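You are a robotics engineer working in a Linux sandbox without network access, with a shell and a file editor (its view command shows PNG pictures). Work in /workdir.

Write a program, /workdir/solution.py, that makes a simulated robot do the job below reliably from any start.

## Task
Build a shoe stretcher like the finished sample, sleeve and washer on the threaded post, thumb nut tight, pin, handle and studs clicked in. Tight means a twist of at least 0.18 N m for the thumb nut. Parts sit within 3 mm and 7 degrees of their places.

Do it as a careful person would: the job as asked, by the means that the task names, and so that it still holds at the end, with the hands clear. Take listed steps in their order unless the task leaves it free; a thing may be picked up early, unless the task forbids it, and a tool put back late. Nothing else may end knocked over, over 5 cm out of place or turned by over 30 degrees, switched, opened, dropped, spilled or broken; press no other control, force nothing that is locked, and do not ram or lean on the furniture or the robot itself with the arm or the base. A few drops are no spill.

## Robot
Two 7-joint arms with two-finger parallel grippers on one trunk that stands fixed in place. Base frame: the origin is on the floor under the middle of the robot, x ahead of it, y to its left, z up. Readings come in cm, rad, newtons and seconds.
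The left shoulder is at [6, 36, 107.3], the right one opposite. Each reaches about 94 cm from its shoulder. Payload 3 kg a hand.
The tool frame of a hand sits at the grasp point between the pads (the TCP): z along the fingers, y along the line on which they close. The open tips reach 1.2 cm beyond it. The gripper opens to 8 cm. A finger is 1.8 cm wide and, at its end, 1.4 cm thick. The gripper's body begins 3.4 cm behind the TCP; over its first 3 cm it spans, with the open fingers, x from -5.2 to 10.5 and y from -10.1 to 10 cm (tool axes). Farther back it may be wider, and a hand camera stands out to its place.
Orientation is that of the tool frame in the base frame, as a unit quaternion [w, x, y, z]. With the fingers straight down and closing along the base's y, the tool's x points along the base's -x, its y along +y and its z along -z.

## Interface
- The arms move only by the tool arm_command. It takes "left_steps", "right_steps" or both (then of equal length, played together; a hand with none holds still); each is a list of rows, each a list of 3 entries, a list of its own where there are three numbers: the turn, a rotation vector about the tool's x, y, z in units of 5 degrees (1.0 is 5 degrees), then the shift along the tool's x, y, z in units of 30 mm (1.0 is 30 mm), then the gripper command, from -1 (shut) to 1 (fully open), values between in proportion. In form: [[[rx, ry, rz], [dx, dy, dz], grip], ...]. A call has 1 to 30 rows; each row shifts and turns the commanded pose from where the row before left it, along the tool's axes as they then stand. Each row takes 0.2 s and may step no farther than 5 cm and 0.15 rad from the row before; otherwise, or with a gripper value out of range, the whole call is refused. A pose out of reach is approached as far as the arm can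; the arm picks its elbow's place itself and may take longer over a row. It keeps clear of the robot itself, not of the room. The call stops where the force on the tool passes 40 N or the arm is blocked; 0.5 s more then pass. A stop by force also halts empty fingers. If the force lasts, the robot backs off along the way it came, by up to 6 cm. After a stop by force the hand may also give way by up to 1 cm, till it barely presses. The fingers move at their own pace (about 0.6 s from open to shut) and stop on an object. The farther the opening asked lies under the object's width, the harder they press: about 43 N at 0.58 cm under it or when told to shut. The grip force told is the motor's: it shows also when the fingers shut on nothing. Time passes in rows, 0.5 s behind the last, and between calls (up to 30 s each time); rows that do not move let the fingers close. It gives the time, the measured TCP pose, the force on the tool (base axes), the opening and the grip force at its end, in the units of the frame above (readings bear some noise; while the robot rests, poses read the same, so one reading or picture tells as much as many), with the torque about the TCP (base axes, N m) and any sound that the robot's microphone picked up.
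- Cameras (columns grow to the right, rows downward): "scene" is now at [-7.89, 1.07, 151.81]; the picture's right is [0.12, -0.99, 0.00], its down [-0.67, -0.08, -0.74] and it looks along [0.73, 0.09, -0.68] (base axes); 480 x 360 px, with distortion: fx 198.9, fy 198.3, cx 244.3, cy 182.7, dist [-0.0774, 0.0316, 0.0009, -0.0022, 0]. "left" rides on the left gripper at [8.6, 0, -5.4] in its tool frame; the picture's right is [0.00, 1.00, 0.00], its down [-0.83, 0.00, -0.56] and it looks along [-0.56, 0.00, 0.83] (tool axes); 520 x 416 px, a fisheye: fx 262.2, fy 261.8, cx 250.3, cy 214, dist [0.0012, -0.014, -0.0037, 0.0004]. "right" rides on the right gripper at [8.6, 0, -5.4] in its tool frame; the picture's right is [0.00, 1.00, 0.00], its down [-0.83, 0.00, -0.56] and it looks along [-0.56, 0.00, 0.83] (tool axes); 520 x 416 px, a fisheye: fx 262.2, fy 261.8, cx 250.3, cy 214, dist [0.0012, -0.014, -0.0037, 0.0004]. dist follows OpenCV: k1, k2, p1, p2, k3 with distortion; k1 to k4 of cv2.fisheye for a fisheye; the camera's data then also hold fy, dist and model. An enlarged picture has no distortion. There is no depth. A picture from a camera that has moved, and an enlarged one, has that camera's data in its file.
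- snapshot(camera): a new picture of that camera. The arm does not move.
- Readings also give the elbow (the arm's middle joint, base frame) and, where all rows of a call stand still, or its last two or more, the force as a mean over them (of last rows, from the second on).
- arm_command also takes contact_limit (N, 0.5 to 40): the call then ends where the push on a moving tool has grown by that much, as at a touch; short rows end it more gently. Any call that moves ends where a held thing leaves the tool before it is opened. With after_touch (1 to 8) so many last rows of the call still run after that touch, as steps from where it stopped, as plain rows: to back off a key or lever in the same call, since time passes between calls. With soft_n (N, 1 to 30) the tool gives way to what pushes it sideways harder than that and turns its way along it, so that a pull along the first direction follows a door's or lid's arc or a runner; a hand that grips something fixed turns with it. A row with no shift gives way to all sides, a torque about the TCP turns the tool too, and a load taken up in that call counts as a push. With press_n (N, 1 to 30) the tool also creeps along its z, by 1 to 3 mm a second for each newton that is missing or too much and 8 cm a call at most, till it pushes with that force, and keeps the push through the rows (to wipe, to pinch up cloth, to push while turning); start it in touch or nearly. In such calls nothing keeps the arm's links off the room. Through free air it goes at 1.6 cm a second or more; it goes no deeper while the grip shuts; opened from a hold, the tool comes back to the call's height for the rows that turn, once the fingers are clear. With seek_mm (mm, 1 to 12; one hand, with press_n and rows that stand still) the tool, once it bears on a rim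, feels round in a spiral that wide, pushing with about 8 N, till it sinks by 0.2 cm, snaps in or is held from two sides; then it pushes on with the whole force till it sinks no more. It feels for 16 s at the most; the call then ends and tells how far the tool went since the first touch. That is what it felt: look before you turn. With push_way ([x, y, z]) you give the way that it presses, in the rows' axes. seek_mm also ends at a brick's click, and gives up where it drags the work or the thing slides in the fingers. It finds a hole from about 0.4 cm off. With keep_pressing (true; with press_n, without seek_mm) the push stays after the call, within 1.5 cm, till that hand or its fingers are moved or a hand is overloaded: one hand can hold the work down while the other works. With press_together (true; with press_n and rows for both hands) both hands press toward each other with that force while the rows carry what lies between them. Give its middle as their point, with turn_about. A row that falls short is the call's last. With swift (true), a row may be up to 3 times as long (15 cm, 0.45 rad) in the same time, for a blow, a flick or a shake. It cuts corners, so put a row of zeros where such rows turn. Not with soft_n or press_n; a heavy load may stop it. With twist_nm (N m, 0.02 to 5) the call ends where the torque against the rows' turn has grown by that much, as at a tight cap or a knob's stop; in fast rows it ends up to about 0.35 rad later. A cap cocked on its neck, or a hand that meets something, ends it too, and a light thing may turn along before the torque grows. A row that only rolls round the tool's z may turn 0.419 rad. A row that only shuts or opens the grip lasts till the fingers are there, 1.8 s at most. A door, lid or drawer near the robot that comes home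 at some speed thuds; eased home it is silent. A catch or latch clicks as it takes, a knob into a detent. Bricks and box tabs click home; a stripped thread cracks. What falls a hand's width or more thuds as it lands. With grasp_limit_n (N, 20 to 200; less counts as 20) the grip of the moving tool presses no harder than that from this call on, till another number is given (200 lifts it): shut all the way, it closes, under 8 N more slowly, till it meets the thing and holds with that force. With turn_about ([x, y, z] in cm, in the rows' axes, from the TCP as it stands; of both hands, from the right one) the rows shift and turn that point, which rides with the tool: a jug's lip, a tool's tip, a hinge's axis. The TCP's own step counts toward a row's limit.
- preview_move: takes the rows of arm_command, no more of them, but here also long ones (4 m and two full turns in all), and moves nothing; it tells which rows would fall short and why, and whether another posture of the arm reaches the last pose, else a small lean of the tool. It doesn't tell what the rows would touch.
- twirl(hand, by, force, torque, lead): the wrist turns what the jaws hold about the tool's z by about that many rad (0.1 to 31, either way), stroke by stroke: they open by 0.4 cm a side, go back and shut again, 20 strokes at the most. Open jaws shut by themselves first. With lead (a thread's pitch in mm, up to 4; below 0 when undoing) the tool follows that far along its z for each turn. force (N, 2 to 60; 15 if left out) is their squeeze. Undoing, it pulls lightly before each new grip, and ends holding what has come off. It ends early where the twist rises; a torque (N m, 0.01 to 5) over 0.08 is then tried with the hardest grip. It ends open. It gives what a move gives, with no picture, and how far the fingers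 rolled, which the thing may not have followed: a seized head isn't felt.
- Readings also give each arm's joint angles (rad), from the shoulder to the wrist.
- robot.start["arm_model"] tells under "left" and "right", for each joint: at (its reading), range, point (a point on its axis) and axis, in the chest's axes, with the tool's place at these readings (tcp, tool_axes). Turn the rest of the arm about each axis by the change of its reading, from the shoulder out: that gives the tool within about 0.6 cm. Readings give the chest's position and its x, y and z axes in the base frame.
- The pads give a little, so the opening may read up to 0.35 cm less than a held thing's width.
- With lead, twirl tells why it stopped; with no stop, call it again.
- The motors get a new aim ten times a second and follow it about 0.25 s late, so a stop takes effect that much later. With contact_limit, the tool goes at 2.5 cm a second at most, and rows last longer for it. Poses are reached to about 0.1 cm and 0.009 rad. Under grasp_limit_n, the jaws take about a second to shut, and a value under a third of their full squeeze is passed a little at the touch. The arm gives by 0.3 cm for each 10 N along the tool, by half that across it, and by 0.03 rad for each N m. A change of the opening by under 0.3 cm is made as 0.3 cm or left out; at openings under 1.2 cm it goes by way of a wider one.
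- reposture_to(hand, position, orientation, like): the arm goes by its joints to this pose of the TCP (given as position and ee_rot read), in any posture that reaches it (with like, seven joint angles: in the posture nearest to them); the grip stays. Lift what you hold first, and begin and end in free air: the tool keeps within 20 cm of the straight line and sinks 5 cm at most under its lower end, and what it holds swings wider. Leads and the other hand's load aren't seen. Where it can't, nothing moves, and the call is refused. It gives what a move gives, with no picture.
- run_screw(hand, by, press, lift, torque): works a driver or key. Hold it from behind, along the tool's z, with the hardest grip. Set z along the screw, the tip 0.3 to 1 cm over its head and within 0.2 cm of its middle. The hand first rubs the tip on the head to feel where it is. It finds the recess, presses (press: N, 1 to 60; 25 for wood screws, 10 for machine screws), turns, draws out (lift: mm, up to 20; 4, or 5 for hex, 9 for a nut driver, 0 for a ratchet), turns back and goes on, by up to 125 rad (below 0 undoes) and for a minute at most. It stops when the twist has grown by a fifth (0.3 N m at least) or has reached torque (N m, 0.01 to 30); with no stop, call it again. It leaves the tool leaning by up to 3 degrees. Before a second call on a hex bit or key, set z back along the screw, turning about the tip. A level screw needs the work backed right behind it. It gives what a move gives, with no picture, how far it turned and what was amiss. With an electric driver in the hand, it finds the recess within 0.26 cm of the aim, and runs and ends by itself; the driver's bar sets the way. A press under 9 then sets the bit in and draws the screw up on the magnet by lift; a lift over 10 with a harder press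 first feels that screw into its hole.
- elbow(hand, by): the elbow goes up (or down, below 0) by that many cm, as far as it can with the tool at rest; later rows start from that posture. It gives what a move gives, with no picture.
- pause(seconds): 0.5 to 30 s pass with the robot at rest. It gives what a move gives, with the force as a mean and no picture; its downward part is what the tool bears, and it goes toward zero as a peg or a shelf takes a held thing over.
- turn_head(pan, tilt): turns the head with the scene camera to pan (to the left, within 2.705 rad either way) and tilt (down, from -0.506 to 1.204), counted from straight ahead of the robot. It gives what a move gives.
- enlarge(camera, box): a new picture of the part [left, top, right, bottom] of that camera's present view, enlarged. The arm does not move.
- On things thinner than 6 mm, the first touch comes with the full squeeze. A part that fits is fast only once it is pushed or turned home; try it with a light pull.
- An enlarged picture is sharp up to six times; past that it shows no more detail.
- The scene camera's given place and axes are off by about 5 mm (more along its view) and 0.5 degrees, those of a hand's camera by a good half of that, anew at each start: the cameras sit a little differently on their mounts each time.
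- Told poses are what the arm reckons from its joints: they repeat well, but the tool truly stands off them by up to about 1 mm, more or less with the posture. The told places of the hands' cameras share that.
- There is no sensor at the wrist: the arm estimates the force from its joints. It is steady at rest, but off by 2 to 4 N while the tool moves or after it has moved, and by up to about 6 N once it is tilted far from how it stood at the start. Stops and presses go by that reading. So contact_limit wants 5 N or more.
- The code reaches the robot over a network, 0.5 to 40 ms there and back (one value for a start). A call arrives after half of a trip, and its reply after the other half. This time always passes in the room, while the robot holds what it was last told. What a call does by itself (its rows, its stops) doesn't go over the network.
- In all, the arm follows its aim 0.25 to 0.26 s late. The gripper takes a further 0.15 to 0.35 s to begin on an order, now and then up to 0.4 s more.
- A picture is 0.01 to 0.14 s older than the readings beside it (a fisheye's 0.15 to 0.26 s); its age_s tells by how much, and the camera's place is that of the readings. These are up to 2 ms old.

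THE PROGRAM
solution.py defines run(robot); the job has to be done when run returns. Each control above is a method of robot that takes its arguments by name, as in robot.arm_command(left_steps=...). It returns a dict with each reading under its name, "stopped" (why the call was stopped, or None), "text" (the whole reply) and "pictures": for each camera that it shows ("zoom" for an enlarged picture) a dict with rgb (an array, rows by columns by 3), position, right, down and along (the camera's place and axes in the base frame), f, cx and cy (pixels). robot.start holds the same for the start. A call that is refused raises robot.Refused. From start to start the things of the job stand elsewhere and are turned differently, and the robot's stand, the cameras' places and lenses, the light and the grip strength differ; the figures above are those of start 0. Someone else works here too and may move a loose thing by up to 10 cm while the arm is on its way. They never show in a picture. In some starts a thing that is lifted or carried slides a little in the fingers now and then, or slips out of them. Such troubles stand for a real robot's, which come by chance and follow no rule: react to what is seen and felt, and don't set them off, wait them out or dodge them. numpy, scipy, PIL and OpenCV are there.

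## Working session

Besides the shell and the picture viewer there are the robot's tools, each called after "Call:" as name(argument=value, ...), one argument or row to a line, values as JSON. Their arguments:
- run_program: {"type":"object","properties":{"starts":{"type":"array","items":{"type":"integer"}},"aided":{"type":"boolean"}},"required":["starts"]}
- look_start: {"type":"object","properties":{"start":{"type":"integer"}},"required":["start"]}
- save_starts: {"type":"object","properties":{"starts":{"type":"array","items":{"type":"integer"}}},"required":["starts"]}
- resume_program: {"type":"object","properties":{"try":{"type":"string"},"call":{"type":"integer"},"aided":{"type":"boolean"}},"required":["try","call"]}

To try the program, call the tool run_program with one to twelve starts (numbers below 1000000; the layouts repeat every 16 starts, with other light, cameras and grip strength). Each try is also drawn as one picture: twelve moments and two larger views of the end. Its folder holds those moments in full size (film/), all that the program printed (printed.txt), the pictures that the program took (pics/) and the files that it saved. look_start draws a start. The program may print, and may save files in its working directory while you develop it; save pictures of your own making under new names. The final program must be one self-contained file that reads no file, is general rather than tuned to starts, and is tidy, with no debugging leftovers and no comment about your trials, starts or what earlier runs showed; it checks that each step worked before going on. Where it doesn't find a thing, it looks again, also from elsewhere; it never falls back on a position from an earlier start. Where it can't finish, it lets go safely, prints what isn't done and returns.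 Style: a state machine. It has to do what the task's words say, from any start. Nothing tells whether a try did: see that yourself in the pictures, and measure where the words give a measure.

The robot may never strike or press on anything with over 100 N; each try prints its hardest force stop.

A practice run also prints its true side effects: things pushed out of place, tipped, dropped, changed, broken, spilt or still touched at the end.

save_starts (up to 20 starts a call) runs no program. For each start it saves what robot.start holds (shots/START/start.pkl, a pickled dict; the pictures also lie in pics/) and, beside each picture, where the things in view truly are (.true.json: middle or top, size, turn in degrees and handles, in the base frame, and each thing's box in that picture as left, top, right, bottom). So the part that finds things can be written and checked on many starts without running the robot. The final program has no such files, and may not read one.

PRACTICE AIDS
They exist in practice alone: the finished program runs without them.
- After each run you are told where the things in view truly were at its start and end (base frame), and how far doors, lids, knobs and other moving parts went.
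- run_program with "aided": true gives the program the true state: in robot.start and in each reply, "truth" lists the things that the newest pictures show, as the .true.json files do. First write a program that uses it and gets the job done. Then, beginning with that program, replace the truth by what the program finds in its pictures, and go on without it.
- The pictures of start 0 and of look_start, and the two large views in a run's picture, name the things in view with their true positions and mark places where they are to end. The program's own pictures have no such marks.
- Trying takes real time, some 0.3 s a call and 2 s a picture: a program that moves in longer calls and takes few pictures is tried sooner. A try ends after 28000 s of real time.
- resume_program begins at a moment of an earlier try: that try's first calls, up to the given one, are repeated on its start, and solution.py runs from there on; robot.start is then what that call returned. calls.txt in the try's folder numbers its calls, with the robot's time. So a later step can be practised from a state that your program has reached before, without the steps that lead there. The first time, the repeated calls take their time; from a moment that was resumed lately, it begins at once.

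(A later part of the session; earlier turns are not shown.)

```bash
cd /workdir && wc -l src/*.py dev/*.py
```

```text
    15 src/00_head.py
    90 src/10_geometry.py
   169 src/20_shapes.py
   186 src/25_parts.py
   249 src/30_vision.py
   133 src/32_search.py
    64 src/35_chain.py
    51 src/38_clearance.py
   229 src/40_arm.py
   155 src/50_bench.py
   285 src/60_planner.py
   485 src/80_job.py
     1 dev/am5.py
    71 dev/base.py
    23 dev/brief.py
    53 dev/bundle.py
    14 dev/calls.py
    16 dev/core.py
    10 dev/ed.py
    16 dev/ex1.py
    22 dev/ex2.py
    23 dev/ex3.py
    19 dev/ex4.py
     5 dev/ex5.py
    16 dev/ex6.py
    57 dev/fingers.py
    24 dev/fit5.py
    36 dev/hooks.py
    58 dev/mock.py
    59 dev/models.py
    12 dev/mont.py
    10 dev/mount.py
   798 dev/old_solution.py
    18 dev/ortho0.py
    52 dev/px.py
    12 dev/px1.py
    55 dev/px2.py
    38 dev/px3.py
    20 dev/t_chain.py
     9 dev/t_col.py
    31 dev/t_search.py
    10 dev/top.py
    25 dev/worlds.py
    17 dev/x_nut.py
  3741 total
```

```bash
cd /workdir && cat src/80_job.py
```

```text
# ---------------------------------------------------------------- the job

ATTEMPTS = 12                 # moves and searches allowed for one part
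SURVEY_SHIFTS = ((0, 0, 0), (-5, -9, -3), (-2, 8, 3), (-9, 0, 2))
# Where to try next, along the tool's x and y, when a part lands on a rim.
NUDGES = ((0, 0), (0.17, 0), (-0.17, 0), (0, 0.16), (0, -0.16), (0.33, 0), (-0.33, 0),
          (0.18, 0.16), (-0.18, -0.16), (0.18, -0.16), (-0.18, 0.16))
TIGHT_TWIST, LEAST_TWIST = 0.35, 0.24


class Job:
    """The state machine. Each state is a method that returns the next one."""

    def __init__(self, robot):
        readings = dict(robot.start)
        self.arms = [Arm(robot, side, readings) for side in ("left", "right")]
        self.bench = Bench()
        self.planner = Planner(self.bench, self.arms)
        self.todo, self.attempts = list(PARTS), 0
        self.shifts = itertools.cycle(SURVEY_SHIFTS)
        self.move = None       # the move under way
        self.frame = None      # the frame's pose as the working hand last saw it
        self.seat = None       # where in the frame's axes the held part is to go
        self.helper = None     # the arm that holds the rail
        self.nut_tight = False

    def run(self):
        state = self.begin
        while state:
            note("==", state.__name__)  #DEV
            try:
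                state = state()
            except Setback as setback:
                print(f"{state.__name__}: {setback}")
                note("SETBACK", setback)  #DEV
                self.attempts += 1
                state = self.recover if self.attempts < ATTEMPTS else self.finish

    # ---- states

    def begin(self):
        for arm in self.arms:
            arm.calibrate()
        return self.find_sample

    def find_sample(self):
        """Looks from high up for the sample, which tells where the work lies."""
        self.work_with(self.arms[0])
        for y, x in itertools.product((18, 32, 4), (60, 46, 72)):
            self.arm.travel(pose((x, y, TABLE + 32)) @ DOWN, [])
            if Search(self.bench, [self.arm]).find("sample", 0.72):
                return self.survey
        raise Setback("the sample is not to be seen")

    def survey(self):
        """Looks over the table with both hands, each time from other places."""
        bench, shift = self.bench, next(self.shifts)
        for arm in sorted(self.arms, key=lambda arm: arm is not self.arm):
            x, y, z = bench.lying["sample"][:3, 3] + (-14, -1.5 if arm.side == "left" else -45.5, 24)
            arm.opening = WIDEST
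            arm.travel(pose(np.add((min(x, 76), y, z), shift)) @ DOWN, bench.bodies())
            if not arm.calibrated:
                arm.calibrate()
        missing = Search(bench, self.arms).renew()
        needed = KINDS if bench.extent is None and self.attempts < 2 else ("frame", self.todo[0])
        if lacking := [name for name in missing if name in needed]:
            raise Setback("not found: " + ", ".join(lacking))
        if bench.extent is None:
            bench.measure_extent()
            self.planner.choose_site()
        return self.choose

    def choose(self):
        self.attempts += 1
        if not self.todo or self.attempts > ATTEMPTS:
            return self.finish
        part = self.todo[0]
        if part not in self.bench.lying and part not in self.bench.fitted:
            return self.survey
        move = self.planner.next_move(part)
        if move is None:
            self.planner.choose_site()
            move = self.planner.next_move(part)
        if move is None:
            raise Setback(f"there is no way to put the {part} on")
        self.move = move
        self.work_with(move.arm)
        return self.fetch

    def fetch(self):
        """Looks closely at a thing and takes hold of it."""
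        name, arm, grasp, expected, goal = self.move
        bench, points = self.bench, apply(expected, KINDS[name].shape.points[::3])
        arm.opening = self.free_opening(expected @ grasp.tool, grasp.width)
        pictures = self.observe(arm.lifted(expected @ grasp.tool, points[:, 2].max() + 0.8), points)
        if name in bench.fitted:
            self.locate_frame(pictures, points.mean(0))
        seen = self.locate(name, expected, pictures)
        if apart(seen @ grasp.tool, expected @ grasp.tool)[0] > 0.8:
            return self.choose
        self.move = self.move._replace(origin=seen)
        self.take(seen)
        if name in bench.fitted:
            self.seat = nearest(pose(self.kind.seat) @ self.kind.alike, bench.fitted[name])
            return self.steady if name == "nut" else self.insert if self.kind.way[2] else self.slide
        return self.present if goal is None else self.set_down

    def set_down(self):
        let_go, resting = self.move.goal
        self.put(let_go)
        self.bench.lying[self.move.name] = resting
        if self.move.name == "frame":
            self.planner.site = None
        self.locate(self.move.name, resting, [self.arm.zoom(apply(resting, self.kind.shape.corners))])
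        return self.choose

    def present(self):
        """Brings the held part to the frame and looks closely at both."""
        kind, arm = self.kind, self.arm
        self.frame = self.bench.lying["frame"]
        self.seat = self.planner.seat_for(self.move.name, arm)
        entrance = self.frame @ kind.before_seat(kind.entry / 2)
        hover = arm.lifted(self.tool_at(kind.entry + 1.0), TABLE + 0.4)
        self.locate_frame(self.observe(hover, self.frame_points(entrance, 4.5)), entrance[:3, 3])
        self.look_in_hand(0.03)
        return self.insert if kind.way[2] else self.slide

    def insert(self):
        """Lowers the held part onto its pegs or into its hole."""
        kind, arm = self.kind, self.arm
        self.bench.fit(self.move.name, self.seat)
        for nudge in NUDGES:
            aside = pose(nudge @ np.array([np.cross(Z, arm.pose[:3, 1]), arm.pose[:3, 1]]))
            arm.settle(aside @ self.tool_at(min(self.way_left, kind.entry + 0.25)))
            depth = self.free_depth()
            note("  aligned", (inverse(self.frame @ self.seat) @ arm.pose @ arm.hold.pose)[:3, 3], "depth %.2f" % depth)  #DEV
            arm.feel(aside @ self.tool_at(depth - 0.05))
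            note("  down", (inverse(self.frame @ self.seat) @ arm.pose @ arm.hold.pose)[:3, 3], arm.force)  #DEV
            if self.way_left < kind.loose + 0.1:
                return self.press if can_press(kind, arm.pose, self.seat) else self.release
            arm.let_up()
            arm.move(raised(arm.pose, 0.35), step=0.3)
            self.look_in_hand(0.03)
        raise Setback(f"the {self.move.name} does not go on")

    def slide(self):
        """Pushes the held part along the rail up to the stop, just above the table."""
        arm = self.arm
        self.bench.fit(self.move.name, self.seat)
        arm.settle(raised(self.tool_at(min(self.way_left, self.kind.entry + 0.4)), 0.05))
        for lift in (0.05, 0.15, -0.02):
            arm.feel(raised(self.tool_at(-0.25), lift), step=0.35)
            note("  slid", (inverse(self.frame @ self.seat) @ arm.pose @ arm.hold.pose)[:3, 3], arm.force)  #DEV
            if self.way_left < 0.05:
                return self.release
        raise Setback(f"the {self.move.name} does not slide home")

    def press(self):
        """Presses the held part in till it clicks."""
        for force in (16, 25):
            self.arm.bear_down(force, *[self.arm.pose] * 8)
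            note("  pressed", force, "%.2f" % self.way_left, self.arm.force)  #DEV
            if self.fastened:
                break
        self.arm.let_up()
        return self.release if self.fastened else self.push

    def push(self):
        """Pushes a part in with shut fingertips, where it slid in the grip."""
        arm = self.arm
        self.let_go()
        arm.grip(0)
        tip = (0.85 * np.clip(-8 * arm.pose[2, 0], -1, 1), 0, 1.2)
        top = apply(self.frame @ self.seat, Z * (self.kind.shape.high[2] - 0.1))
        target = pose(top - apply(arm.pose, tip)) @ arm.pose
        arm.settle(raised(target, min(arm.pose[2, 3] - target[2, 3], 1.5)))
        arm.feel(target)
        arm.bear_down(29, *[arm.pose] * 10)
        arm.let_up()
        arm.move(arm.lifted(arm.pose, CLEAR))
        return self.check

    def steady(self):
        """The other hand takes hold of the rail's end, so that the frame cannot turn."""
        bench, site = self.bench, self.bench.lying["frame"]
        helper = self.helper = self.planner.nut_arms(site)[1]
        grasp = RAIL_HOLDS[self.planner.rail_costs(site, bench.bodies("frame")).argmin()]
        helper.opening = grasp.width + ROOMY
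        helper.travel(raised(site @ grasp.tool, 2.2), bench.bodies() + [(TURNING_ROOM, site)])
        picture = helper.zoom(self.frame_points(helper.pose, 8.0))
        fit = Fit([(picture, assembly("nut"), picture.hand + bench.bodies("frame"))], site,
                  helper.pose[:3, 3], freedom((0.3, 0.3, 0.03), (0.1, 0.1, 1.5)))
        note("  rail sup %.2f seen %.2f" % (fit.support, fit.seen), (fit.pose @ grasp.tool - site @ grasp.tool)[:3, 3])  #DEV
        show("rail", fit.sights, fit.pose)  #DEV
        tool = (fit.pose if fit.support > 0.5 else site) @ grasp.tool
        helper.settle(raised(tool, 1.4), 0.08)
        helper.settle(tool, 0.08)
        helper.grip(0)
        if abs(helper.gap - grasp.width) > 0.4:
            raise Setback("the fingers did not close on the rail")
        return self.tighten

    def tighten(self):
        """Starts the nut on its thread, runs it down and measures how tight it is."""
        arm, start = self.arm, self.arm.pose
        arm.bear_down(8, *[arm.pose] * 3)
        arm.bear_down(8, arm.pose @ turn(Z * np.pi / 2), twist_nm=TIGHT_TWIST)
        arm.let_up()
        self.grip_nut_anew(start)
        heights = []
        while not self.nut_tight:
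            heights.append(self.way_left)
            note("  nut left %.2f" % self.way_left, "frame", self.frame[:3, 3], "%.1f" % np.degrees(yaw_of(self.frame)), "tcp", arm.pose[:3, 3])  #DEV
            if len(heights) > 12 or (len(heights) > 3 and heights[-1] > max(heights[-3] - 0.1, 0.2)):
                raise Setback("the nut does not go down")
            arm.hold = None
            arm.call("twirl", hand=arm.side, by=4 * np.pi, lead=1.0, force=20, torque=TIGHT_TWIST)
            note("  twirled", arm.pose[:3, 3], "%.0f" % np.degrees(yaw_of(arm.pose @ inverse(start))), arm.gap)  #DEV
            self.grip_nut_anew(start)
            if self.way_left < 0.2:
                self.nut_tight = self.nut_twist() > LEAST_TWIST
        self.free_helper()
        return self.release

    def release(self):
        self.let_go()
        return self.check if self.fastened else self.choose

    def check(self):
        """Sees whether the part sits where it belongs."""
        name, kind = self.move.name, self.kind
        expected = self.frame @ self.seat
        pictures = [self.arm.zoom(self.frame_points(expected @ pose(kind.shape.middle), 6.0))]
        self.locate_frame(pictures, expected[:3, 3])
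        expected = self.frame @ self.seat
        seen = self.locate(name, expected, pictures, kind.leeway(
            expected, 0.04 + 0.2 * np.abs(kind.way), (0.7, 0.7, 12 if name == "nut" else 2), self.frame))
        left = kind.way_left(inverse(self.frame) @ seen)
        askew = apart(seen, expected)[1] if kind.turns < 12 else angle_between(seen[:3, 2], Z)
        note("CHECK", name, "left %.2f askew %.1f" % (left, np.degrees(askew)), self.fastened)  #DEV
        if left < 0.2 and askew < np.radians(5.5) and self.fastened:
            self.bench.fit(name, self.seat)
            self.todo.remove(name)
            self.attempts = 0
            for arm in self.arms:
                arm.heard = ""
        return self.choose

    def recover(self):
        self.free_hand()
        return self.survey if "sample" in self.bench.lying else self.find_sample

    def finish(self):
        with contextlib.suppress(Setback):
            self.free_hand()
        for arm in sorted(self.arms, key=lambda arm: arm is not self.arm):
            with contextlib.suppress(Setback):
                arm.travel(arm.parking, self.bench.bodies())
        print("Not done: " + ", ".join(self.todo) if self.todo else "The shoe stretcher is built.")

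    # ---- the move under way

    @property
    def kind(self):
        return KINDS[self.move.name]

    @property
    def way_left(self):
        return self.kind.way_left(inverse(self.frame) @ self.arm.pose @ self.arm.hold.pose)

    @property
    def fastened(self):
        if self.kind.fastening == "click":
            return any(word in arm.heard for arm in self.arms for word in ("snap", "click"))
        return self.kind.fastening is None or self.nut_tight

    def tool_at(self, distance):
        """The tool's pose that has the held part at a distance before its seat."""
        return (self.frame @ pose(np.multiply(self.kind.way, distance)) @ self.seat
                @ inverse(self.arm.hold.pose))

    def free_depth(self):
        """How near to its seat the fingers can bring the held part."""
        depths = np.linspace(0, self.kind.loose, 7)
        blocked = fingers_clash(np.array([self.tool_at(depth - 0.1) for depth in depths]),
                                np.full(7, self.arm.gap + TIGHT), self.bench.bodies(self.move.name))
        return depths[min(blocked.sum(), 6)]

    def free_opening(self, tool, width):
        """The widest useful opening for which the fingers have room."""
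        openings = width + np.array([TIGHT, 0.7, 1.0, ROOMY])
        blocked = fingers_clash(np.array([raised(tool, 0.15)] * 4), openings + 0.3,
                                self.bench.bodies(self.move.name))
        return min(openings[max(3 - blocked.sum(), 0)], WIDEST)

    # ---- looking

    def frame_points(self, place, reach):
        """Points on the frame and its parts near a place."""
        points = np.vstack([apply(T, shape.points[::3])
                            for shape, T in placed(self.frame, self.bench.group("frame"))])
        return points[np.linalg.norm(points[:, :2] - place[:2, 3], axis=1) < reach]

    def vantage(self, hover, points):
        """A pose near another from which the camera sees the points well, at a new angle."""
        arm, middle = self.arm, points.mean(0)
        tools = np.array([pose(shift) @ arm.lifted(hover, CLEAR)
                          for shift in lathe([(3, 0), (6, 0), (9, 0)], sides=8)])
        tools = tools[np.isfinite(strain(arm, tools))
                      & ~clashes(spread(tools, HAND_POINTS), self.bench.bodies(), 2.0)]

        def worth(T):
            picture = arm.aim(arm.lens, T)
            sight = picture.camera[:3, 3] - middle
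            parallax = angle_between(sight, (hover @ arm.mount)[:3, 3] - middle)
            return shown(picture, points[::3], []) ** 2 * (min(parallax, 0.7) + unit(sight)[2])

        return max(tools, key=worth, default=arm.lifted(hover, CLEAR))

    def observe(self, hover, points):
        """Goes to a pose by way of a second view, with a picture of the points from each."""
        pictures = []
        for T in (self.vantage(hover, points), hover):
            self.arm.travel(T, self.bench.bodies(self.move.name if self.arm.hold else None))
            pictures.append(self.arm.zoom(points))
        return pictures

    def locate(self, name, expected, pictures, usual=None):
        """Finds a thing near where it is expected, and notes it on the bench."""
        bench, kind = self.bench, KINDS[name]
        sights = [(picture, bench.group(name), picture.hand + bench.bodies(name)) for picture in pictures]
        if usual is None:
            usual = (kind.leeway(expected, 0.2, 3) if name in bench.fitted
                     else kind.resting_leeway(expected, 0.3, 0.1))
        fit = best_fit(sights, expected, apply(expected, kind.shape.middle), usual,
                       kind.leeway(expected, 0.6, min(7, 30 / kind.shape.radius)))
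        note("  see", name, "sup %.2f seen %.2f" % (fit.support, fit.seen), fit.pose[:3, 3], "moved", (fit.pose - expected)[:3, 3], np.degrees(rotvec(fit.pose @ inverse(expected))).round(1))  #DEV
        show("see_" + name, sights, fit.pose)  #DEV
        if fit.support < 0.52:
            bench.unfit(name, expected)
            raise Setback(f"the {name} is not where it was expected")
        if name in bench.fitted:
            bench.fit(name, inverse(self.frame) @ fit.pose)
        else:
            bench.record(name, fit.pose, expected)
        return fit.pose

    def locate_frame(self, pictures, pivot):
        """Finds the frame, with the parts that are done, near where it last was."""
        bench, kind, expected = self.bench, KINDS["frame"], self.bench.lying["frame"]
        others = bench.bodies("frame", self.move.name)
        if self.move.name in bench.fitted:
            others.append((self.kind.shape, bench.place_of(self.move.name)))
        sights = [(picture, assembly(self.todo[0]), picture.hand + picture.load + others)
                  for picture in pictures]
        guess = expected if len(pictures) > 1 else self.frame
        rise = 0.1 if len(pictures) > 1 else 0.01
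        fit = best_fit(sights, guess, pivot, kind.leeway(guess, (0.25, 0.25, rise), (0.15, 0.15, 1.5)),
                       kind.leeway(guess, (0.9, 0.9, rise), (0.15, 0.15, 7)))
        note("  frame sup %.2f seen %.2f" % (fit.support, fit.seen), fit.pose[:3, 3], "moved", (fit.pose - guess)[:3, 3], np.degrees(rotvec(fit.pose @ inverse(guess))).round(1))  #DEV
        show("frame", sights, fit.pose)  #DEV
        if fit.support < 0.48:
            raise Setback("the frame is not where it was")
        self.frame = fit.pose
        bench.lying["frame"] = flat(*fit.pose[:2, 3], TABLE, yaw_of(fit.pose))

    def look_in_hand(self, doubt):
        """Sees how the held thing sits in the fingers; it may have slid."""
        arm, kind, hold = self.arm, self.kind, self.arm.hold
        picture = arm.zoom(apply(arm.pose @ hold.pose, kind.shape.corners), margin=16)
        tool, guess = picture.tool, picture.tool @ hold.pose
        sights = [(picture, hold.group, picture.hand + self.bench.bodies(self.move.name))]
        fit = best_fit(sights, guess, apply(tool, Z * PAD_MIDDLE),
                       kind.leeway(guess, (doubt, doubt, 0.03), 20 * doubt, tool),
                       kind.leeway(guess, (0.35, 0.08, 0.35), (2, 8, 3), tool))
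        note("  in hand sup %.2f seen %.2f" % (fit.support, fit.seen), "moved", (inverse(tool) @ fit.pose - hold.pose)[:3, 3], np.degrees(rotvec(inverse(tool) @ fit.pose @ inverse(hold.pose))).round(1), "gap", arm.gap)  #DEV
        show("hand", sights, fit.pose)  #DEV
        if fit.support < 0.42:
            raise Setback(f"the {self.move.name} does not sit in the fingers as it should")
        hold.pose = inverse(tool) @ fit.pose

    # ---- handling

    def work_with(self, arm):
        """Gets the other arm out of the way."""
        for other in self.arms:
            if other is not arm and apart(other.pose, other.parking)[0] > 3:
                other.travel(other.parking, self.bench.bodies())
        self.arm = arm

    def take(self, place):
        """Comes down on a thing and grips it."""
        arm, grasp = self.arm, self.move.grasp
        tool = place @ grasp.tool
        arm.settle(raised(tool, arm.pose[2, 3] - tool[2, 3]), 0.08)
        arm.feel(raised(tool, -0.15 * grasp.shallow), step=0.15 if grasp.shallow else 0.3)
        if arm.pose[2, 3] > tool[2, 3] + 0.3:
            raise Setback(f"the fingers met something above the {self.move.name}")
        self.close_on(place)
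        self.look_in_hand(0.08)

    def close_on(self, place):
        """Shuts the fingers, which centre the thing and square it between them."""
        arm, grasp = self.arm, self.move.grasp
        arm.grip(0)
        if not -0.55 < arm.gap - grasp.width < 0.4 or arm.gap < 0.15:
            raise Setback(f"the fingers did not close on the {self.move.name}")
        off = inverse(arm.pose) @ place @ grasp.tool
        note("  closed, off", off[:3, 3], "gap", arm.gap, "of", grasp.width, arm.readings[arm.side + "_finger_force"])  #DEV
        arm.hold = Hold(self.bench.group(self.move.name), pose(off[:3, 3] * (1, 0, 1))
                        @ turn(rotvec(off) * Y) @ inverse(grasp.tool), arm.gap)

    def put(self, place):
        """Sets the held thing down gently and lets go."""
        arm = self.arm
        above = max(TABLE + 3.0 - apply(place, self.kind.shape.corners)[:, 2].min(), 1.0)
        arm.travel(raised(place, above) @ inverse(arm.hold.pose), self.bench.bodies(self.move.name))
        with contextlib.suppress(Setback):
            self.look_in_hand(0.03)
        tool = place @ inverse(arm.hold.pose)
        arm.settle(raised(tool, above - 0.4))
        arm.feel(raised(tool, -0.05), step=0.2)
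        self.let_go()

    def let_go(self):
        """Opens the fingers as far as there is room and draws the hand up."""
        arm = self.arm
        arm.hold = None
        arm.grip(self.free_opening(arm.pose, arm.gap + 0.08))
        arm.move(arm.lifted(arm.pose, CLEAR), step=1.2)

    def free_helper(self):
        helper, self.helper = self.helper, None
        if helper:
            helper.grip(RAIL_HOLDS[0].width + ROOMY)
            helper.travel(helper.parking, self.bench.bodies())

    def free_hand(self):
        """Empties the working hand safely and raises it."""
        arm = self.arm
        self.free_helper()
        if arm.hold:
            name, origin = self.move.name, self.move.origin
            engaged = name in self.bench.fitted and self.way_left < self.kind.entry - 0.3
            if not engaged and apart(arm.pose @ arm.hold.pose, origin)[0] > 0.5:
                self.bench.unfit(name, origin)
                self.put(origin)
        if arm.opening == 0:
            self.let_go()
        arm.move(arm.lifted(arm.pose, CLEAR), step=1.2)

    # ---- the nut

    def nut_twist(self):
        """Turns the nut on a little and gives the twist that it holds. The torque reading
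        shifts with every move of the arm, so it is set against that with the fingers opened."""
        arm = self.arm
        arm.move(arm.pose @ turn(Z * np.pi / 6), spin=0.05, twist_nm=TIGHT_TWIST + 0.1)
        loaded, gap = arm.torque[2], arm.gap
        arm.hold = None
        arm.grip(self.move.grasp.width + ROOMY)
        note("  twist %.2f" % (loaded - arm.torque[2]), "gap", gap)  #DEV
        return loaded - arm.torque[2]

    def grip_nut_anew(self, start):
        """Opens, rolls the hand back, sees how far down the nut is and grips it by two flats."""
        arm, grasp = self.arm, self.move.grasp
        arm.hold = None
        arm.grip(grasp.width + ROOMY)
        felt = inverse(self.frame) @ arm.pose @ inverse(grasp.tool)
        arm.move(pose((*start[:2, 3], arm.pose[2, 3] + 0.3), start[:3, :3]))
        pictures = [arm.zoom(self.frame_points(self.frame, 3.5))]
        self.locate_frame(pictures, self.frame[:3, 3])
        expected = self.frame @ flat(0, 0, felt[2, 3], yaw_of(felt))
        seen = self.locate("nut", expected, pictures, freedom((0.02, 0.02, 0.2), (0.3, 0.3, 10)))
        level = flat(*seen[:2, 3], max(seen[2, 3], self.frame[2, 3] + self.kind.seat[2]), yaw_of(seen))
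        place = nearest(level @ self.kind.alike, start @ inverse(grasp.tool))
        arm.settle(place @ grasp.tool, 0.06)
        self.close_on(place)


def run(robot):
    Job(robot).run()
```

```bash
cd /workdir && cat src/00_head.py src/10_geometry.py src/20_shapes.py src/25_parts.py
```

```text
"""Builds a shoe stretcher like the finished sample."""

import contextlib
import functools
import itertools
from collections import namedtuple
from dataclasses import dataclass

import cv2
import numpy as np
from scipy.linalg import block_diag
from scipy.spatial import ConvexHull
from scipy.spatial.transform import Rotation


# ---------------------------------------------------------------- geometry

X, Y, Z = np.eye(3)
SAME = np.eye(4)
DOWN = np.diag([-1.0, 1.0, -1.0, 1.0])


def unit(v):
    return v / (np.linalg.norm(v, axis=-1, keepdims=True) + 1e-12)


def pose(p=(0, 0, 0), R=None):
    T = np.eye(4)
    T[:3, 3] = p
    if R is not None:
        T[:3, :3] = R
    return T


def turn(v):
    """The pose that only turns, by the rotation vector v."""
    return pose(R=cv2.Rodrigues(np.asarray(v, float))[0])


def rotvec(T):
    return Rotation.from_matrix(T[:3, :3]).as_rotvec()


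def inverse(T):
    return pose(-T[:3, :3].T @ T[:3, 3], T[:3, :3].T)


def apply(T, points):
    return np.asarray(points, float) @ T[:3, :3].T + T[:3, 3]


def about(point, v):
    """The motion that turns by the rotation vector v round a point."""
    return pose(point) @ turn(v) @ pose(-np.asarray(point, float))


def angle_between(a, b):
    return np.arctan2(np.linalg.norm(np.cross(a, b)), np.dot(a, b))


def swing(a, b):
    """The shortest rotation vector that takes direction a to direction b."""
    return unit(np.cross(a, b)) * angle_between(a, b)


def wrap(angle, period=2 * np.pi):
    return (angle + period / 2) % period - period / 2


def yaw_of(T):
    return np.arctan2(T[1, 0] - T[0, 1], T[0, 0] + T[1, 1])


def flat(x, y, z, yaw):
    return pose((x, y, z)) @ turn(Z * yaw)


def raised(T, height):
    return pose(Z * height) @ T


def blend(A, B, share):
    return pose(A[:3, 3] + share * (B[:3, 3] - A[:3, 3]),
                (A @ turn(share * rotvec(inverse(A) @ B)))[:3, :3])


def apart(A, B):
    """Distance and angle between two poses."""
    return np.linalg.norm(A[:3, 3] - B[:3, 3]), np.linalg.norm(rotvec(inverse(A) @ B))


def nearest(poses, T):
    """Of the poses, the one that is turned least from T."""
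    return min(poses, key=lambda P: apart(P, T)[1])


def spread(poses, points):
    """The points as each of the poses places them."""
    return points @ poses[:, :3, :3].transpose(0, 2, 1) + poses[:, None, :3, 3]


def placed(T, bodies):
    return [(shape, T @ P) for shape, P in bodies]


# ---------------------------------------------------------------- shapes

WOOD, BRASS, RED, BLUE, STEEL, BLACK = range(6)


def box(xs, ys, zs):
    return np.array(list(itertools.product(xs, ys, zs)), float)


def in_box(points, low, high):
    return ((points > low) & (points < high)).all(-1)


def circle(radius, z, x=0.0, y=0.0, sides=24):
    a = np.arange(sides) * 2 * np.pi / sides
    return np.stack([x + radius * np.cos(a), y + radius * np.sin(a), np.full(sides, z)], 1)


def lathe(profile, x=0.0, y=0.0, sides=24):
    """The corners of a round solid, from its (radius, height) pairs."""
    return np.vstack([circle(r, z, x, y, sides) for r, z in profile])


class Shape:
    """A rigid thing: convex solids (corners, material) and the rims of its
    holes (outline, normal, material), with points along all their edges."""

    SPACING = 0.15

    def __init__(self, solids, rims=()):
        self.corners = np.vstack([s[0] for s in solids] + [r[0] for r in rims])
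        self.solids, self.rims, edges, first = [], rims, [], 0
        for owner, (corners, material) in enumerate(solids):
            hull = ConvexHull(corners)
            self.solids.append((corners, np.unique(hull.equations.round(5), axis=0), material))
            normals = hull.equations[:, :3]
            for i, (face, neighbours) in enumerate(zip(hull.simplices, hull.neighbors)):
                for k, j in enumerate(neighbours):
                    if i < j and normals[i] @ normals[j] < 0.99999:
                        edges.append((first + face[k - 1], first + face[k - 2],
                                      normals[i], normals[j], material, owner))
            first += len(corners)
        for outline, normal, material in rims:
            edges += [(first + k, first + (k + 1) % len(outline), normal, normal, material, -1)
                      for k in range(len(outline))]
            first += len(outline)
        self._sample_edges(*(np.array(column) for column in zip(*edges)))
        self.low, self.high = self.corners.min(0), self.corners.max(0)
        self.middle = (self.low + self.high) / 2
        self.radius = np.linalg.norm(self.corners - self.middle, axis=1).max()

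    def _sample_edges(self, a, b, side_a, side_b, material, owner):
        span = self.corners[b] - self.corners[a]
        length = np.linalg.norm(span, axis=1)
        count = np.ceil(length / self.SPACING).astype(int)
        edge = np.repeat(np.arange(len(a)), count)
        share = np.concatenate([(np.arange(n) + 0.5) / n for n in count])
        points = self.corners[a[edge]] + share[:, None] * span[edge]
        outside = np.ones(len(points), bool)
        for k, (_, planes, _) in enumerate(self.solids):
            buried = (points @ planes[:, :3].T + planes[:, 3]).max(1) < 0.005
            outside &= ~buried | (owner[edge] == k) | (owner[edge] < 0)
        edge = edge[outside]
        self.anchors = a[edge], b[edge], share[outside]  #DEV
        self.points, self.tangents = points[outside], unit(span)[edge]
        self.sides = side_a[edge], side_b[edge]
        self.lengths, self.materials = (length / count)[edge], material[edge]
        self.owners, self.on_rim = owner[edge], owner[edge] < 0
        self.sharp = self.on_rim | ((side_a * side_b).sum(1)[edge] < 0.62)

    def probe(self, points, margin):
        """The material that lies within the margin of each point, or -1."""
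        found = np.full(len(points), -1)
        near = np.flatnonzero(in_box(points, self.low - margin, self.high + margin))
        for corners, planes, material in self.solids if len(near) else ():
            close = near[in_box(points[near], corners.min(0) - margin, corners.max(0) + margin)]
            found[close[(points[close] @ planes[:, :3].T + planes[:, 3]).max(1) < margin]] = material
        return found


# The frame's own axes: the origin on the table under the post, y toward the toe.
PLATE_TOP, RAIL_TOP, POST_TOP, DOWEL_TOP = 0.3, 1.8, 4.83, 3.73
DOWEL_X, STUD_X, STUD_Y = 1.9, 1.7, 4.2
PIN_Y, HANDLE_Y, RAIL_TIP_Y = -12.5, -17.6, -18.9


def frame_shape():
    sheet = (PLATE_TOP - 0.04, PLATE_TOP - 0.01)
    solids = [box((-2.49, 2.49), (-2.99, 4.98), sheet),
              box((-1.1, 1.1), (-8.47, -2.99), sheet),
              box((-0.69, 0.69), (-3.98, -2.62), (sheet[1], 1.26)),
              np.vstack([box((-0.69, 0.69), (-18.44, -2.62), (1.26, RAIL_TOP)),
                         box((-0.4, 0.4), (RAIL_TIP_Y,), (1.4, 1.66))]),
              box((-1.08, 1.08), (-9.94, -9.51), (0.96, 2.18)),
              lathe([(0.29, sheet[1]), (0.29, POST_TOP - 0.16), (0.205, POST_TOP)], sides=16)]
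    for side in (-1, 1):
        for x, y, top in ((DOWEL_X, 0, DOWEL_TOP), (STUD_X, STUD_Y, 1.21)):
            solids.append(lathe([(0.3, sheet[1]), (0.3, top - 0.22), (0.183, top)], side * x, y, 16))
    return Shape([(corners, STEEL) for corners in solids],
                 [(circle(0.373, RAIL_TOP, 0, y), Z, STEEL) for y in (PIN_Y, HANDLE_Y)])


def bores(radius, height, places, material):
    """The rims at both ends of upright holes."""
    return [(circle(radius, z, x, y), normal, material)
            for x, y in places for z, normal in ((height, Z), (0, -Z))]


def ring_shape(radius, height, bore, material):
    return Shape([(lathe([(radius, 0), (radius, height)]), material)],
                 bores(bore, height, [(0, 0)], material))


def toe_shape(side):
    sections = []
    for y, outer in zip((-1.8, -0.3, 0.6, 1.5, 2.4, 3.4, 4.4, 5.4, 6.0, 7.3, 8.6, 9.98),
                        (2.99, 3.0, 3.23, 3.42, 3.53, 3.47, 3.27, 3.01, 2.77, 2.1, 1.37, 0.62)):
        inner = np.interp(y, (-1.8, 9.98), (0.93, 0.12))
        top = np.interp(y, (6.0, 9.98), (2.8, 0.84))
        sections.append([(side * (inner + (outer - inner) * out), y, top * up) for out, up in (
            (0, 0), (0, 1), (1.008, 0), (1.0, 0.42), (0.951, 0.7), (0.77, 1))])
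    sections = np.array(sections)
    return Shape([(piece.reshape(-1, 3), WOOD) for piece in (sections[:2], sections[1:])],
                 bores(0.351, 2.8, [(side * DOWEL_X, 0), (side * STUD_X, STUD_Y)], WOOD))


def heel_shape():
    corners = [(side * half * narrowing, y, z) for side in (-1, 1)
               for y, half in ((-2.5, 1.23), (-2, 1.71), (-1.3, 2.08), (-0.4, 2.295), (2.5, 2.3))
               for z, narrowing in ((0, 1), (2.0, 1), (3.03, 0.963), (4.0, 0.752))]
    mouths = [(np.array([(-0.776, y, 1.2), (0.776, y, 1.2), (0.776, y, 1.89), (-0.776, y, 1.89)]),
               Y * np.sign(y), WOOD) for y in (-2.5, 2.5)]
    return Shape([(np.array(corners), WOOD)], [(circle(0.358, 4.0), Z, WOOD)] + mouths)


def shank(top, length):
    return lathe([(0.29, top), (0.29, top - length + 0.19), (0.175, top - length)], sides=16)


def handle_shape():
    bar = lathe([(0.6, -3.2), (0.802, -2.89), (0.802, 2.89), (0.6, 3.2)])[:, [2, 0, 1]]
    return Shape([(bar, WOOD), (lathe([(0.396, -2.39), (0.396, 0)], sides=16), STEEL),
                  (lathe([(0.646, -3.0), (0.646, -2.6), (0.396, -2.39)], sides=16), STEEL),
                  (shank(-3.0, 1.2), STEEL)])


SHAPES = {
    "frame": frame_shape(),
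    "sleeve": ring_shape(0.704, 2.7, 0.344, BRASS),
    "left toe": toe_shape(-1),
    "right toe": toe_shape(1),
    "bridge": Shape([(box((-2.69, 2.69), (-0.89, 0.89), (0, 0.35)), BLUE)],
                    bores(0.382, 0.35, [(-DOWEL_X, 0), (0, 0), (DOWEL_X, 0)], BLUE)),
    "washer": ring_shape(0.9, 0.25, 0.35, STEEL),
    "nut": Shape([(lathe([(1.4, 0.5), (1.4, 1.4)], sides=12), BRASS),
                  (lathe([(0.7, 0), (0.7, 0.5)]), BRASS)], bores(0.328, 1.4, [(0, 0)], BRASS)),
    "heel": heel_shape(),
    "pin": Shape([(lathe([(0.845, 0), (0.845, 1.03), (0.756, 1.19)]), BLACK),
                  (shank(0, 2.8), STEEL)]),
    "handle": handle_shape(),
    "stud": Shape([(lathe([(0.897, 0), (0.897, 0.7), (0.66, 1.055), (0.36, 1.185)]), RED),
                   (shank(0, 0.9), RED)]),
    "peg block": Shape([(box((-13.45, 13.45), (-1.79, 1.79), (0, 2.2)), WOOD),
                        (box((10.55, 11.75), (-1.79, 1.79), (2.2, 2.9)), WOOD)],
                       [(circle(0.37, 2.2, x), Z, WOOD) for x in (4.5, -2.0, -6.8, -11.5)]),
    "rest block": Shape([(box((-1.49, 1.49), (-1.99, 1.99), (0, 1.2)), WOOD)]),
}



# ---------------------------------------------------------------- parts

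TABLE = 76.0
TILTS = (0, 15, -15, -23, 30, -30, 45)
PAD_MIDDLE, PAD_HALF = 0.33, 0.88
AROUND = np.array([turn(Z * k * np.pi / 6) for k in range(12)])

# The tool's pose in a part's axes, the width between the pads, how much the grasp
# is disliked, and whether the fingertips have to feel for what the part lies on.
Grasp = namedtuple("Grasp", "tool width cost shallow")


def grasps(width, xy, floor, yaws, tilts=TILTS, rest=SAME, cost=0.0):
    """Grasps from above on a part at rest, with the fingertips down to the height floor."""
    result = []
    for yaw, tilt in itertools.product(np.radians(yaws), np.radians(tilts)):
        height = floor + PAD_HALF * (np.cos(tilt) + abs(np.sin(tilt)))
        tool = flat(*xy, height, yaw) @ DOWN @ turn(Y * tilt) @ pose(-Z * PAD_MIDDLE)
        result.append(Grasp(inverse(rest) @ tool, width, cost, 0 < floor < 0.1))
    return tuple(result)


@dataclass(eq=False)
class Kind:
    """What is known beforehand about a thing."""

    shape: Shape
    turns: int = 1                     # it is the same so many times in a turn about its z
    smooth: bool = False               # such a turn cannot be seen at all
    rests: tuple = (SAME,)             # how it may lie on the table
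    landings: tuple = ((SAME, SAME),)  # how it may be let go there, and how it then lies
    grasps: tuple = ()
    seat: tuple = None                 # its place in the frame's axes
    way: tuple = (0, 0, 1)             # from where it comes to its seat
    entry: float = 0.0                 # how far from its seat it meets the frame
    loose: float = 0.0                 # how far from its seat it may be let go
    fastening: str = None

    @property
    def alike(self):
        return AROUND[::12 // self.turns]

    def before_seat(self, distance):
        return pose(self.seat + np.multiply(self.way, distance))

    def way_left(self, T):
        return (T[:3, 3] - self.seat) @ self.way

    def leeway(self, T, shift, spin, axes=SAME):
        """The freedom of a fit near the pose T, without the turn that cannot be seen."""
        basis = freedom(shift, spin, axes)
        basis[3:] -= self.smooth * np.outer(T[:3, 2], T[:3, 2]) @ basis[3:]
        return basis

    def resting_leeway(self, T, shift, rise):
        spin = min(75 * shift / self.shape.radius, 10)
        if T[2, 2] > 0.9995:
            return self.leeway(T, (shift, shift, rise), (0.25, 0.25, spin))
        return self.leeway(T, (shift, shift, max(rise, 0.12)), (4, 4, spin))


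def on_side(height, dip=0.0):
    """A round part on its side, its top toward x, its foot dipped by some degrees."""
    return pose(Z * height) @ turn(Y * np.radians(90 - dip))


def toe_kind(name, side):
    def across(skew):
        return side * skew - 90, side * skew + 90

    return Kind(SHAPES[name], seat=(0, 0, PLATE_TOP), entry=DOWEL_TOP - PLATE_TOP, loose=0.25,
                grasps=grasps(2.9, (side * 2.05, 2.9), 1.2, across(4))
                + grasps(2.1, (side * 1.95, -1.8), 1.7, across(2), (0,), cost=1.5)
                + grasps(2.1, (side * 1.95, -1.95), 1.7, across(2), (15, -15), cost=3.0))


def peg_kind(name, width, floor, side, head, **more):
    """A round part that is taken by its head, upright or from its side."""
    return Kind(SHAPES[name], 12, True, **more,
                grasps=grasps(width, (0, 0), floor, (0,))
                + grasps(width, (head, 0), 0.12, (0, 180), (0, -15, -27, 30, 45), side, 1.0))


def handle_kind():
    def resting(height, dip, lean=0.0):
        return pose(Z * height) @ turn(Y * np.radians(lean)) @ turn(X * np.radians(90 - dip))

    lying, propped = resting(0.8, 3), resting(2.5, 33)
    leaning = [resting(height, dip, side * lean) for side in (-1, 1)
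               for height, dip, lean in ((1.5, 14, 13), (2.3, 33, 26))]
    holds = grasps(1.6, (0, 0), -0.7, (0,)) + grasps(6.4, (0, 0), 0.2, (90, -90), (0, -22, 30), lying)
    for x in (-1.9, 1.9):
        holds += grasps(1.6, (x, 0), 0.2, (0, 180), (0, -22, 30), lying)
        holds += grasps(1.6, (x, 0), 1.9, (0, 180), (0, -25, 25), propped)
    return Kind(SHAPES["handle"], 2, rests=(lying, propped, *leaning), grasps=holds,
                landings=((lying, lying), (propped, lying)), seat=(0, HANDLE_Y, RAIL_TOP + 3.0),
                entry=1.2, loose=0.3, fastening="click")


def stud_kind(side):
    return peg_kind("stud", 1.8, 0.13, on_side(0.9), 0.8, rests=(on_side(0.9), on_side(0.75, 37)),
                    landings=(), seat=(side * STUD_X, STUD_Y, 3.1), entry=0.9, loose=0.5,
                    fastening="click")


# The parts in the order in which they go on the frame.
PARTS = {
    "sleeve": peg_kind("sleeve", 1.4, 1.5, on_side(0.7), 2.2, rests=(SAME, on_side(0.7)),
                       seat=(0, 0, PLATE_TOP), entry=POST_TOP - PLATE_TOP, loose=2.2),
    "right toe": toe_kind("right toe", 1),
    "left toe": toe_kind("left toe", -1),
    "bridge": Kind(SHAPES["bridge"], 2, rests=(SAME, pose(Z * 1.2)),
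                   grasps=grasps(5.4, (0, 0), -0.35, (90,), TILTS[:-1])
                   + grasps(1.8, (0, 0), 0.06, (0,), (0,), cost=1.5)
                   + grasps(5.4, (0, 0), 0.06, (90,), (0,), cost=2.0),
                   seat=(0, 0, 3.1), entry=POST_TOP - 3.1, loose=0.4),
    "washer": Kind(SHAPES["washer"], 12, True, rests=(SAME, pose(Z * 2.2)),
                   grasps=grasps(1.8, (0, 0), -0.25, (0,), TILTS[:-1])
                   + grasps(1.8, (0, 0), 0.05, (0,), (0,), cost=2.0),
                   seat=(0, 0, 3.45), entry=POST_TOP - 3.45, loose=0.6),
    "nut": Kind(SHAPES["nut"], 12, grasps=grasps(2.7, (0, 0), 0.4, (15,)),
                seat=(0, 0, 3.7), entry=POST_TOP - 3.7, loose=0.75, fastening="thread"),
    "heel": Kind(SHAPES["heel"], grasps=grasps(4.6, (0, 0.6), 1.3, (90, -90))
                 + grasps(5.0, (0, 0), 2.4, (0, 180), cost=1.0),
                 seat=(0, PIN_Y, 0), way=(0, -1, 0), entry=PIN_Y + 2.5 - RAIL_TIP_Y),
    "pin": peg_kind("pin", 1.7, 0.15, on_side(0.84, 6), 0.7, rests=(on_side(0.84, 6),), landings=(),
                    seat=(0, PIN_Y, 4.0), entry=2.8, loose=1.2, fastening="click"),
    "handle": handle_kind(),
    "right stud": stud_kind(1),
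    "left stud": stud_kind(-1),
}


def assembly(before=None):
    """The frame with the parts that come before the named one, or with all."""
    names = itertools.takewhile(lambda name: name != before, PARTS)
    return [(SHAPES["frame"], SAME)] + [(PARTS[name].shape, pose(PARTS[name].seat)) for name in names]


@functools.lru_cache(maxsize=None)
def stage(before=None):
    """Such an assembly as one thing."""
    return Kind(Shape([(apply(T, corners), material) for shape, T in assembly(before)
                       for corners, _, material in shape.solids]))


FIXED = {
    "sample": stage(),
    "peg block": Kind(SHAPES["peg block"]),
    "rest block": Kind(SHAPES["rest block"], 2),
}
KINDS = {
    **FIXED,
    "frame": Kind(SHAPES["frame"], grasps=grasps(1.4, (0, -5.2), 0.7, (90, -90))
                  + grasps(1.4, (0, -7.7), 0.7, (90, -90), cost=1.0)
                  + grasps(0.6, (0, 0), 2.9, (0, 20, -20, 160, 180, 200), cost=2.0)),
    **PARTS,
}

# How one hand may hold the rail while the other turns the nut, and the room that that one sweeps.
RAIL_HOLDS = grasps(1.4, (0, -17.0), 0.7, (90,), (-10, -20, -30)) + grasps(1.4, (0, -17.0), 0.7, (-90,), (45,))
TURNING_ROOM = Shape([(lathe([(4.8, 4.0), (10.5, 8.8), (10.5, 35)]), BLACK)])

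# Where things are kept while they wait: on what, and at which pose in its axes.
STUD_HOLES = [("peg block", pose((x, 0, 2.2))) for x in (-6.8, -11.5)]
HOMES = {
    "washer": [("peg block", pose((11.2, 0, 2.9)))],
    "pin": [("peg block", pose((-2.0, 0, 2.8)))],
    "handle": [("peg block", pose((4.5, 0, 5.2)) @ T) for T in AROUND[:6]],
    "right stud": STUD_HOLES,
    "left stud": STUD_HOLES,
    "rest block": [("bridge", pose(-Z * 1.2))],
}

# What stands in line with the sample and behind it, in its axes: its sign, the
# stacks of shoe boxes, and the things on the desk.
BACKDROP = Shape([(box((-1.1, 3.1), (-31.6, -22.4), (0, 3.6)), BLACK),
                  (box((-1.0, 30), (-110, -34), (0, 27.5)), BLACK),
                  (box((6, 30), (-34, 16), (0, 6)), BLACK)])

# The room that the work takes on the table, in the frame's axes, and points all over it.
WORK_ROOM = Shape([(box((-5.5, 5.5), (-24.5, 10.5), (0, 3)), BLACK)])
WORK_ZONE = np.vstack([box(np.linspace(-3.6, 3.6, 7), np.linspace(-2, 10, 11), [0.9]),
                       box(np.linspace(-3.2, 3.2, 6), np.linspace(-24, -3, 19), [0.9])])
```

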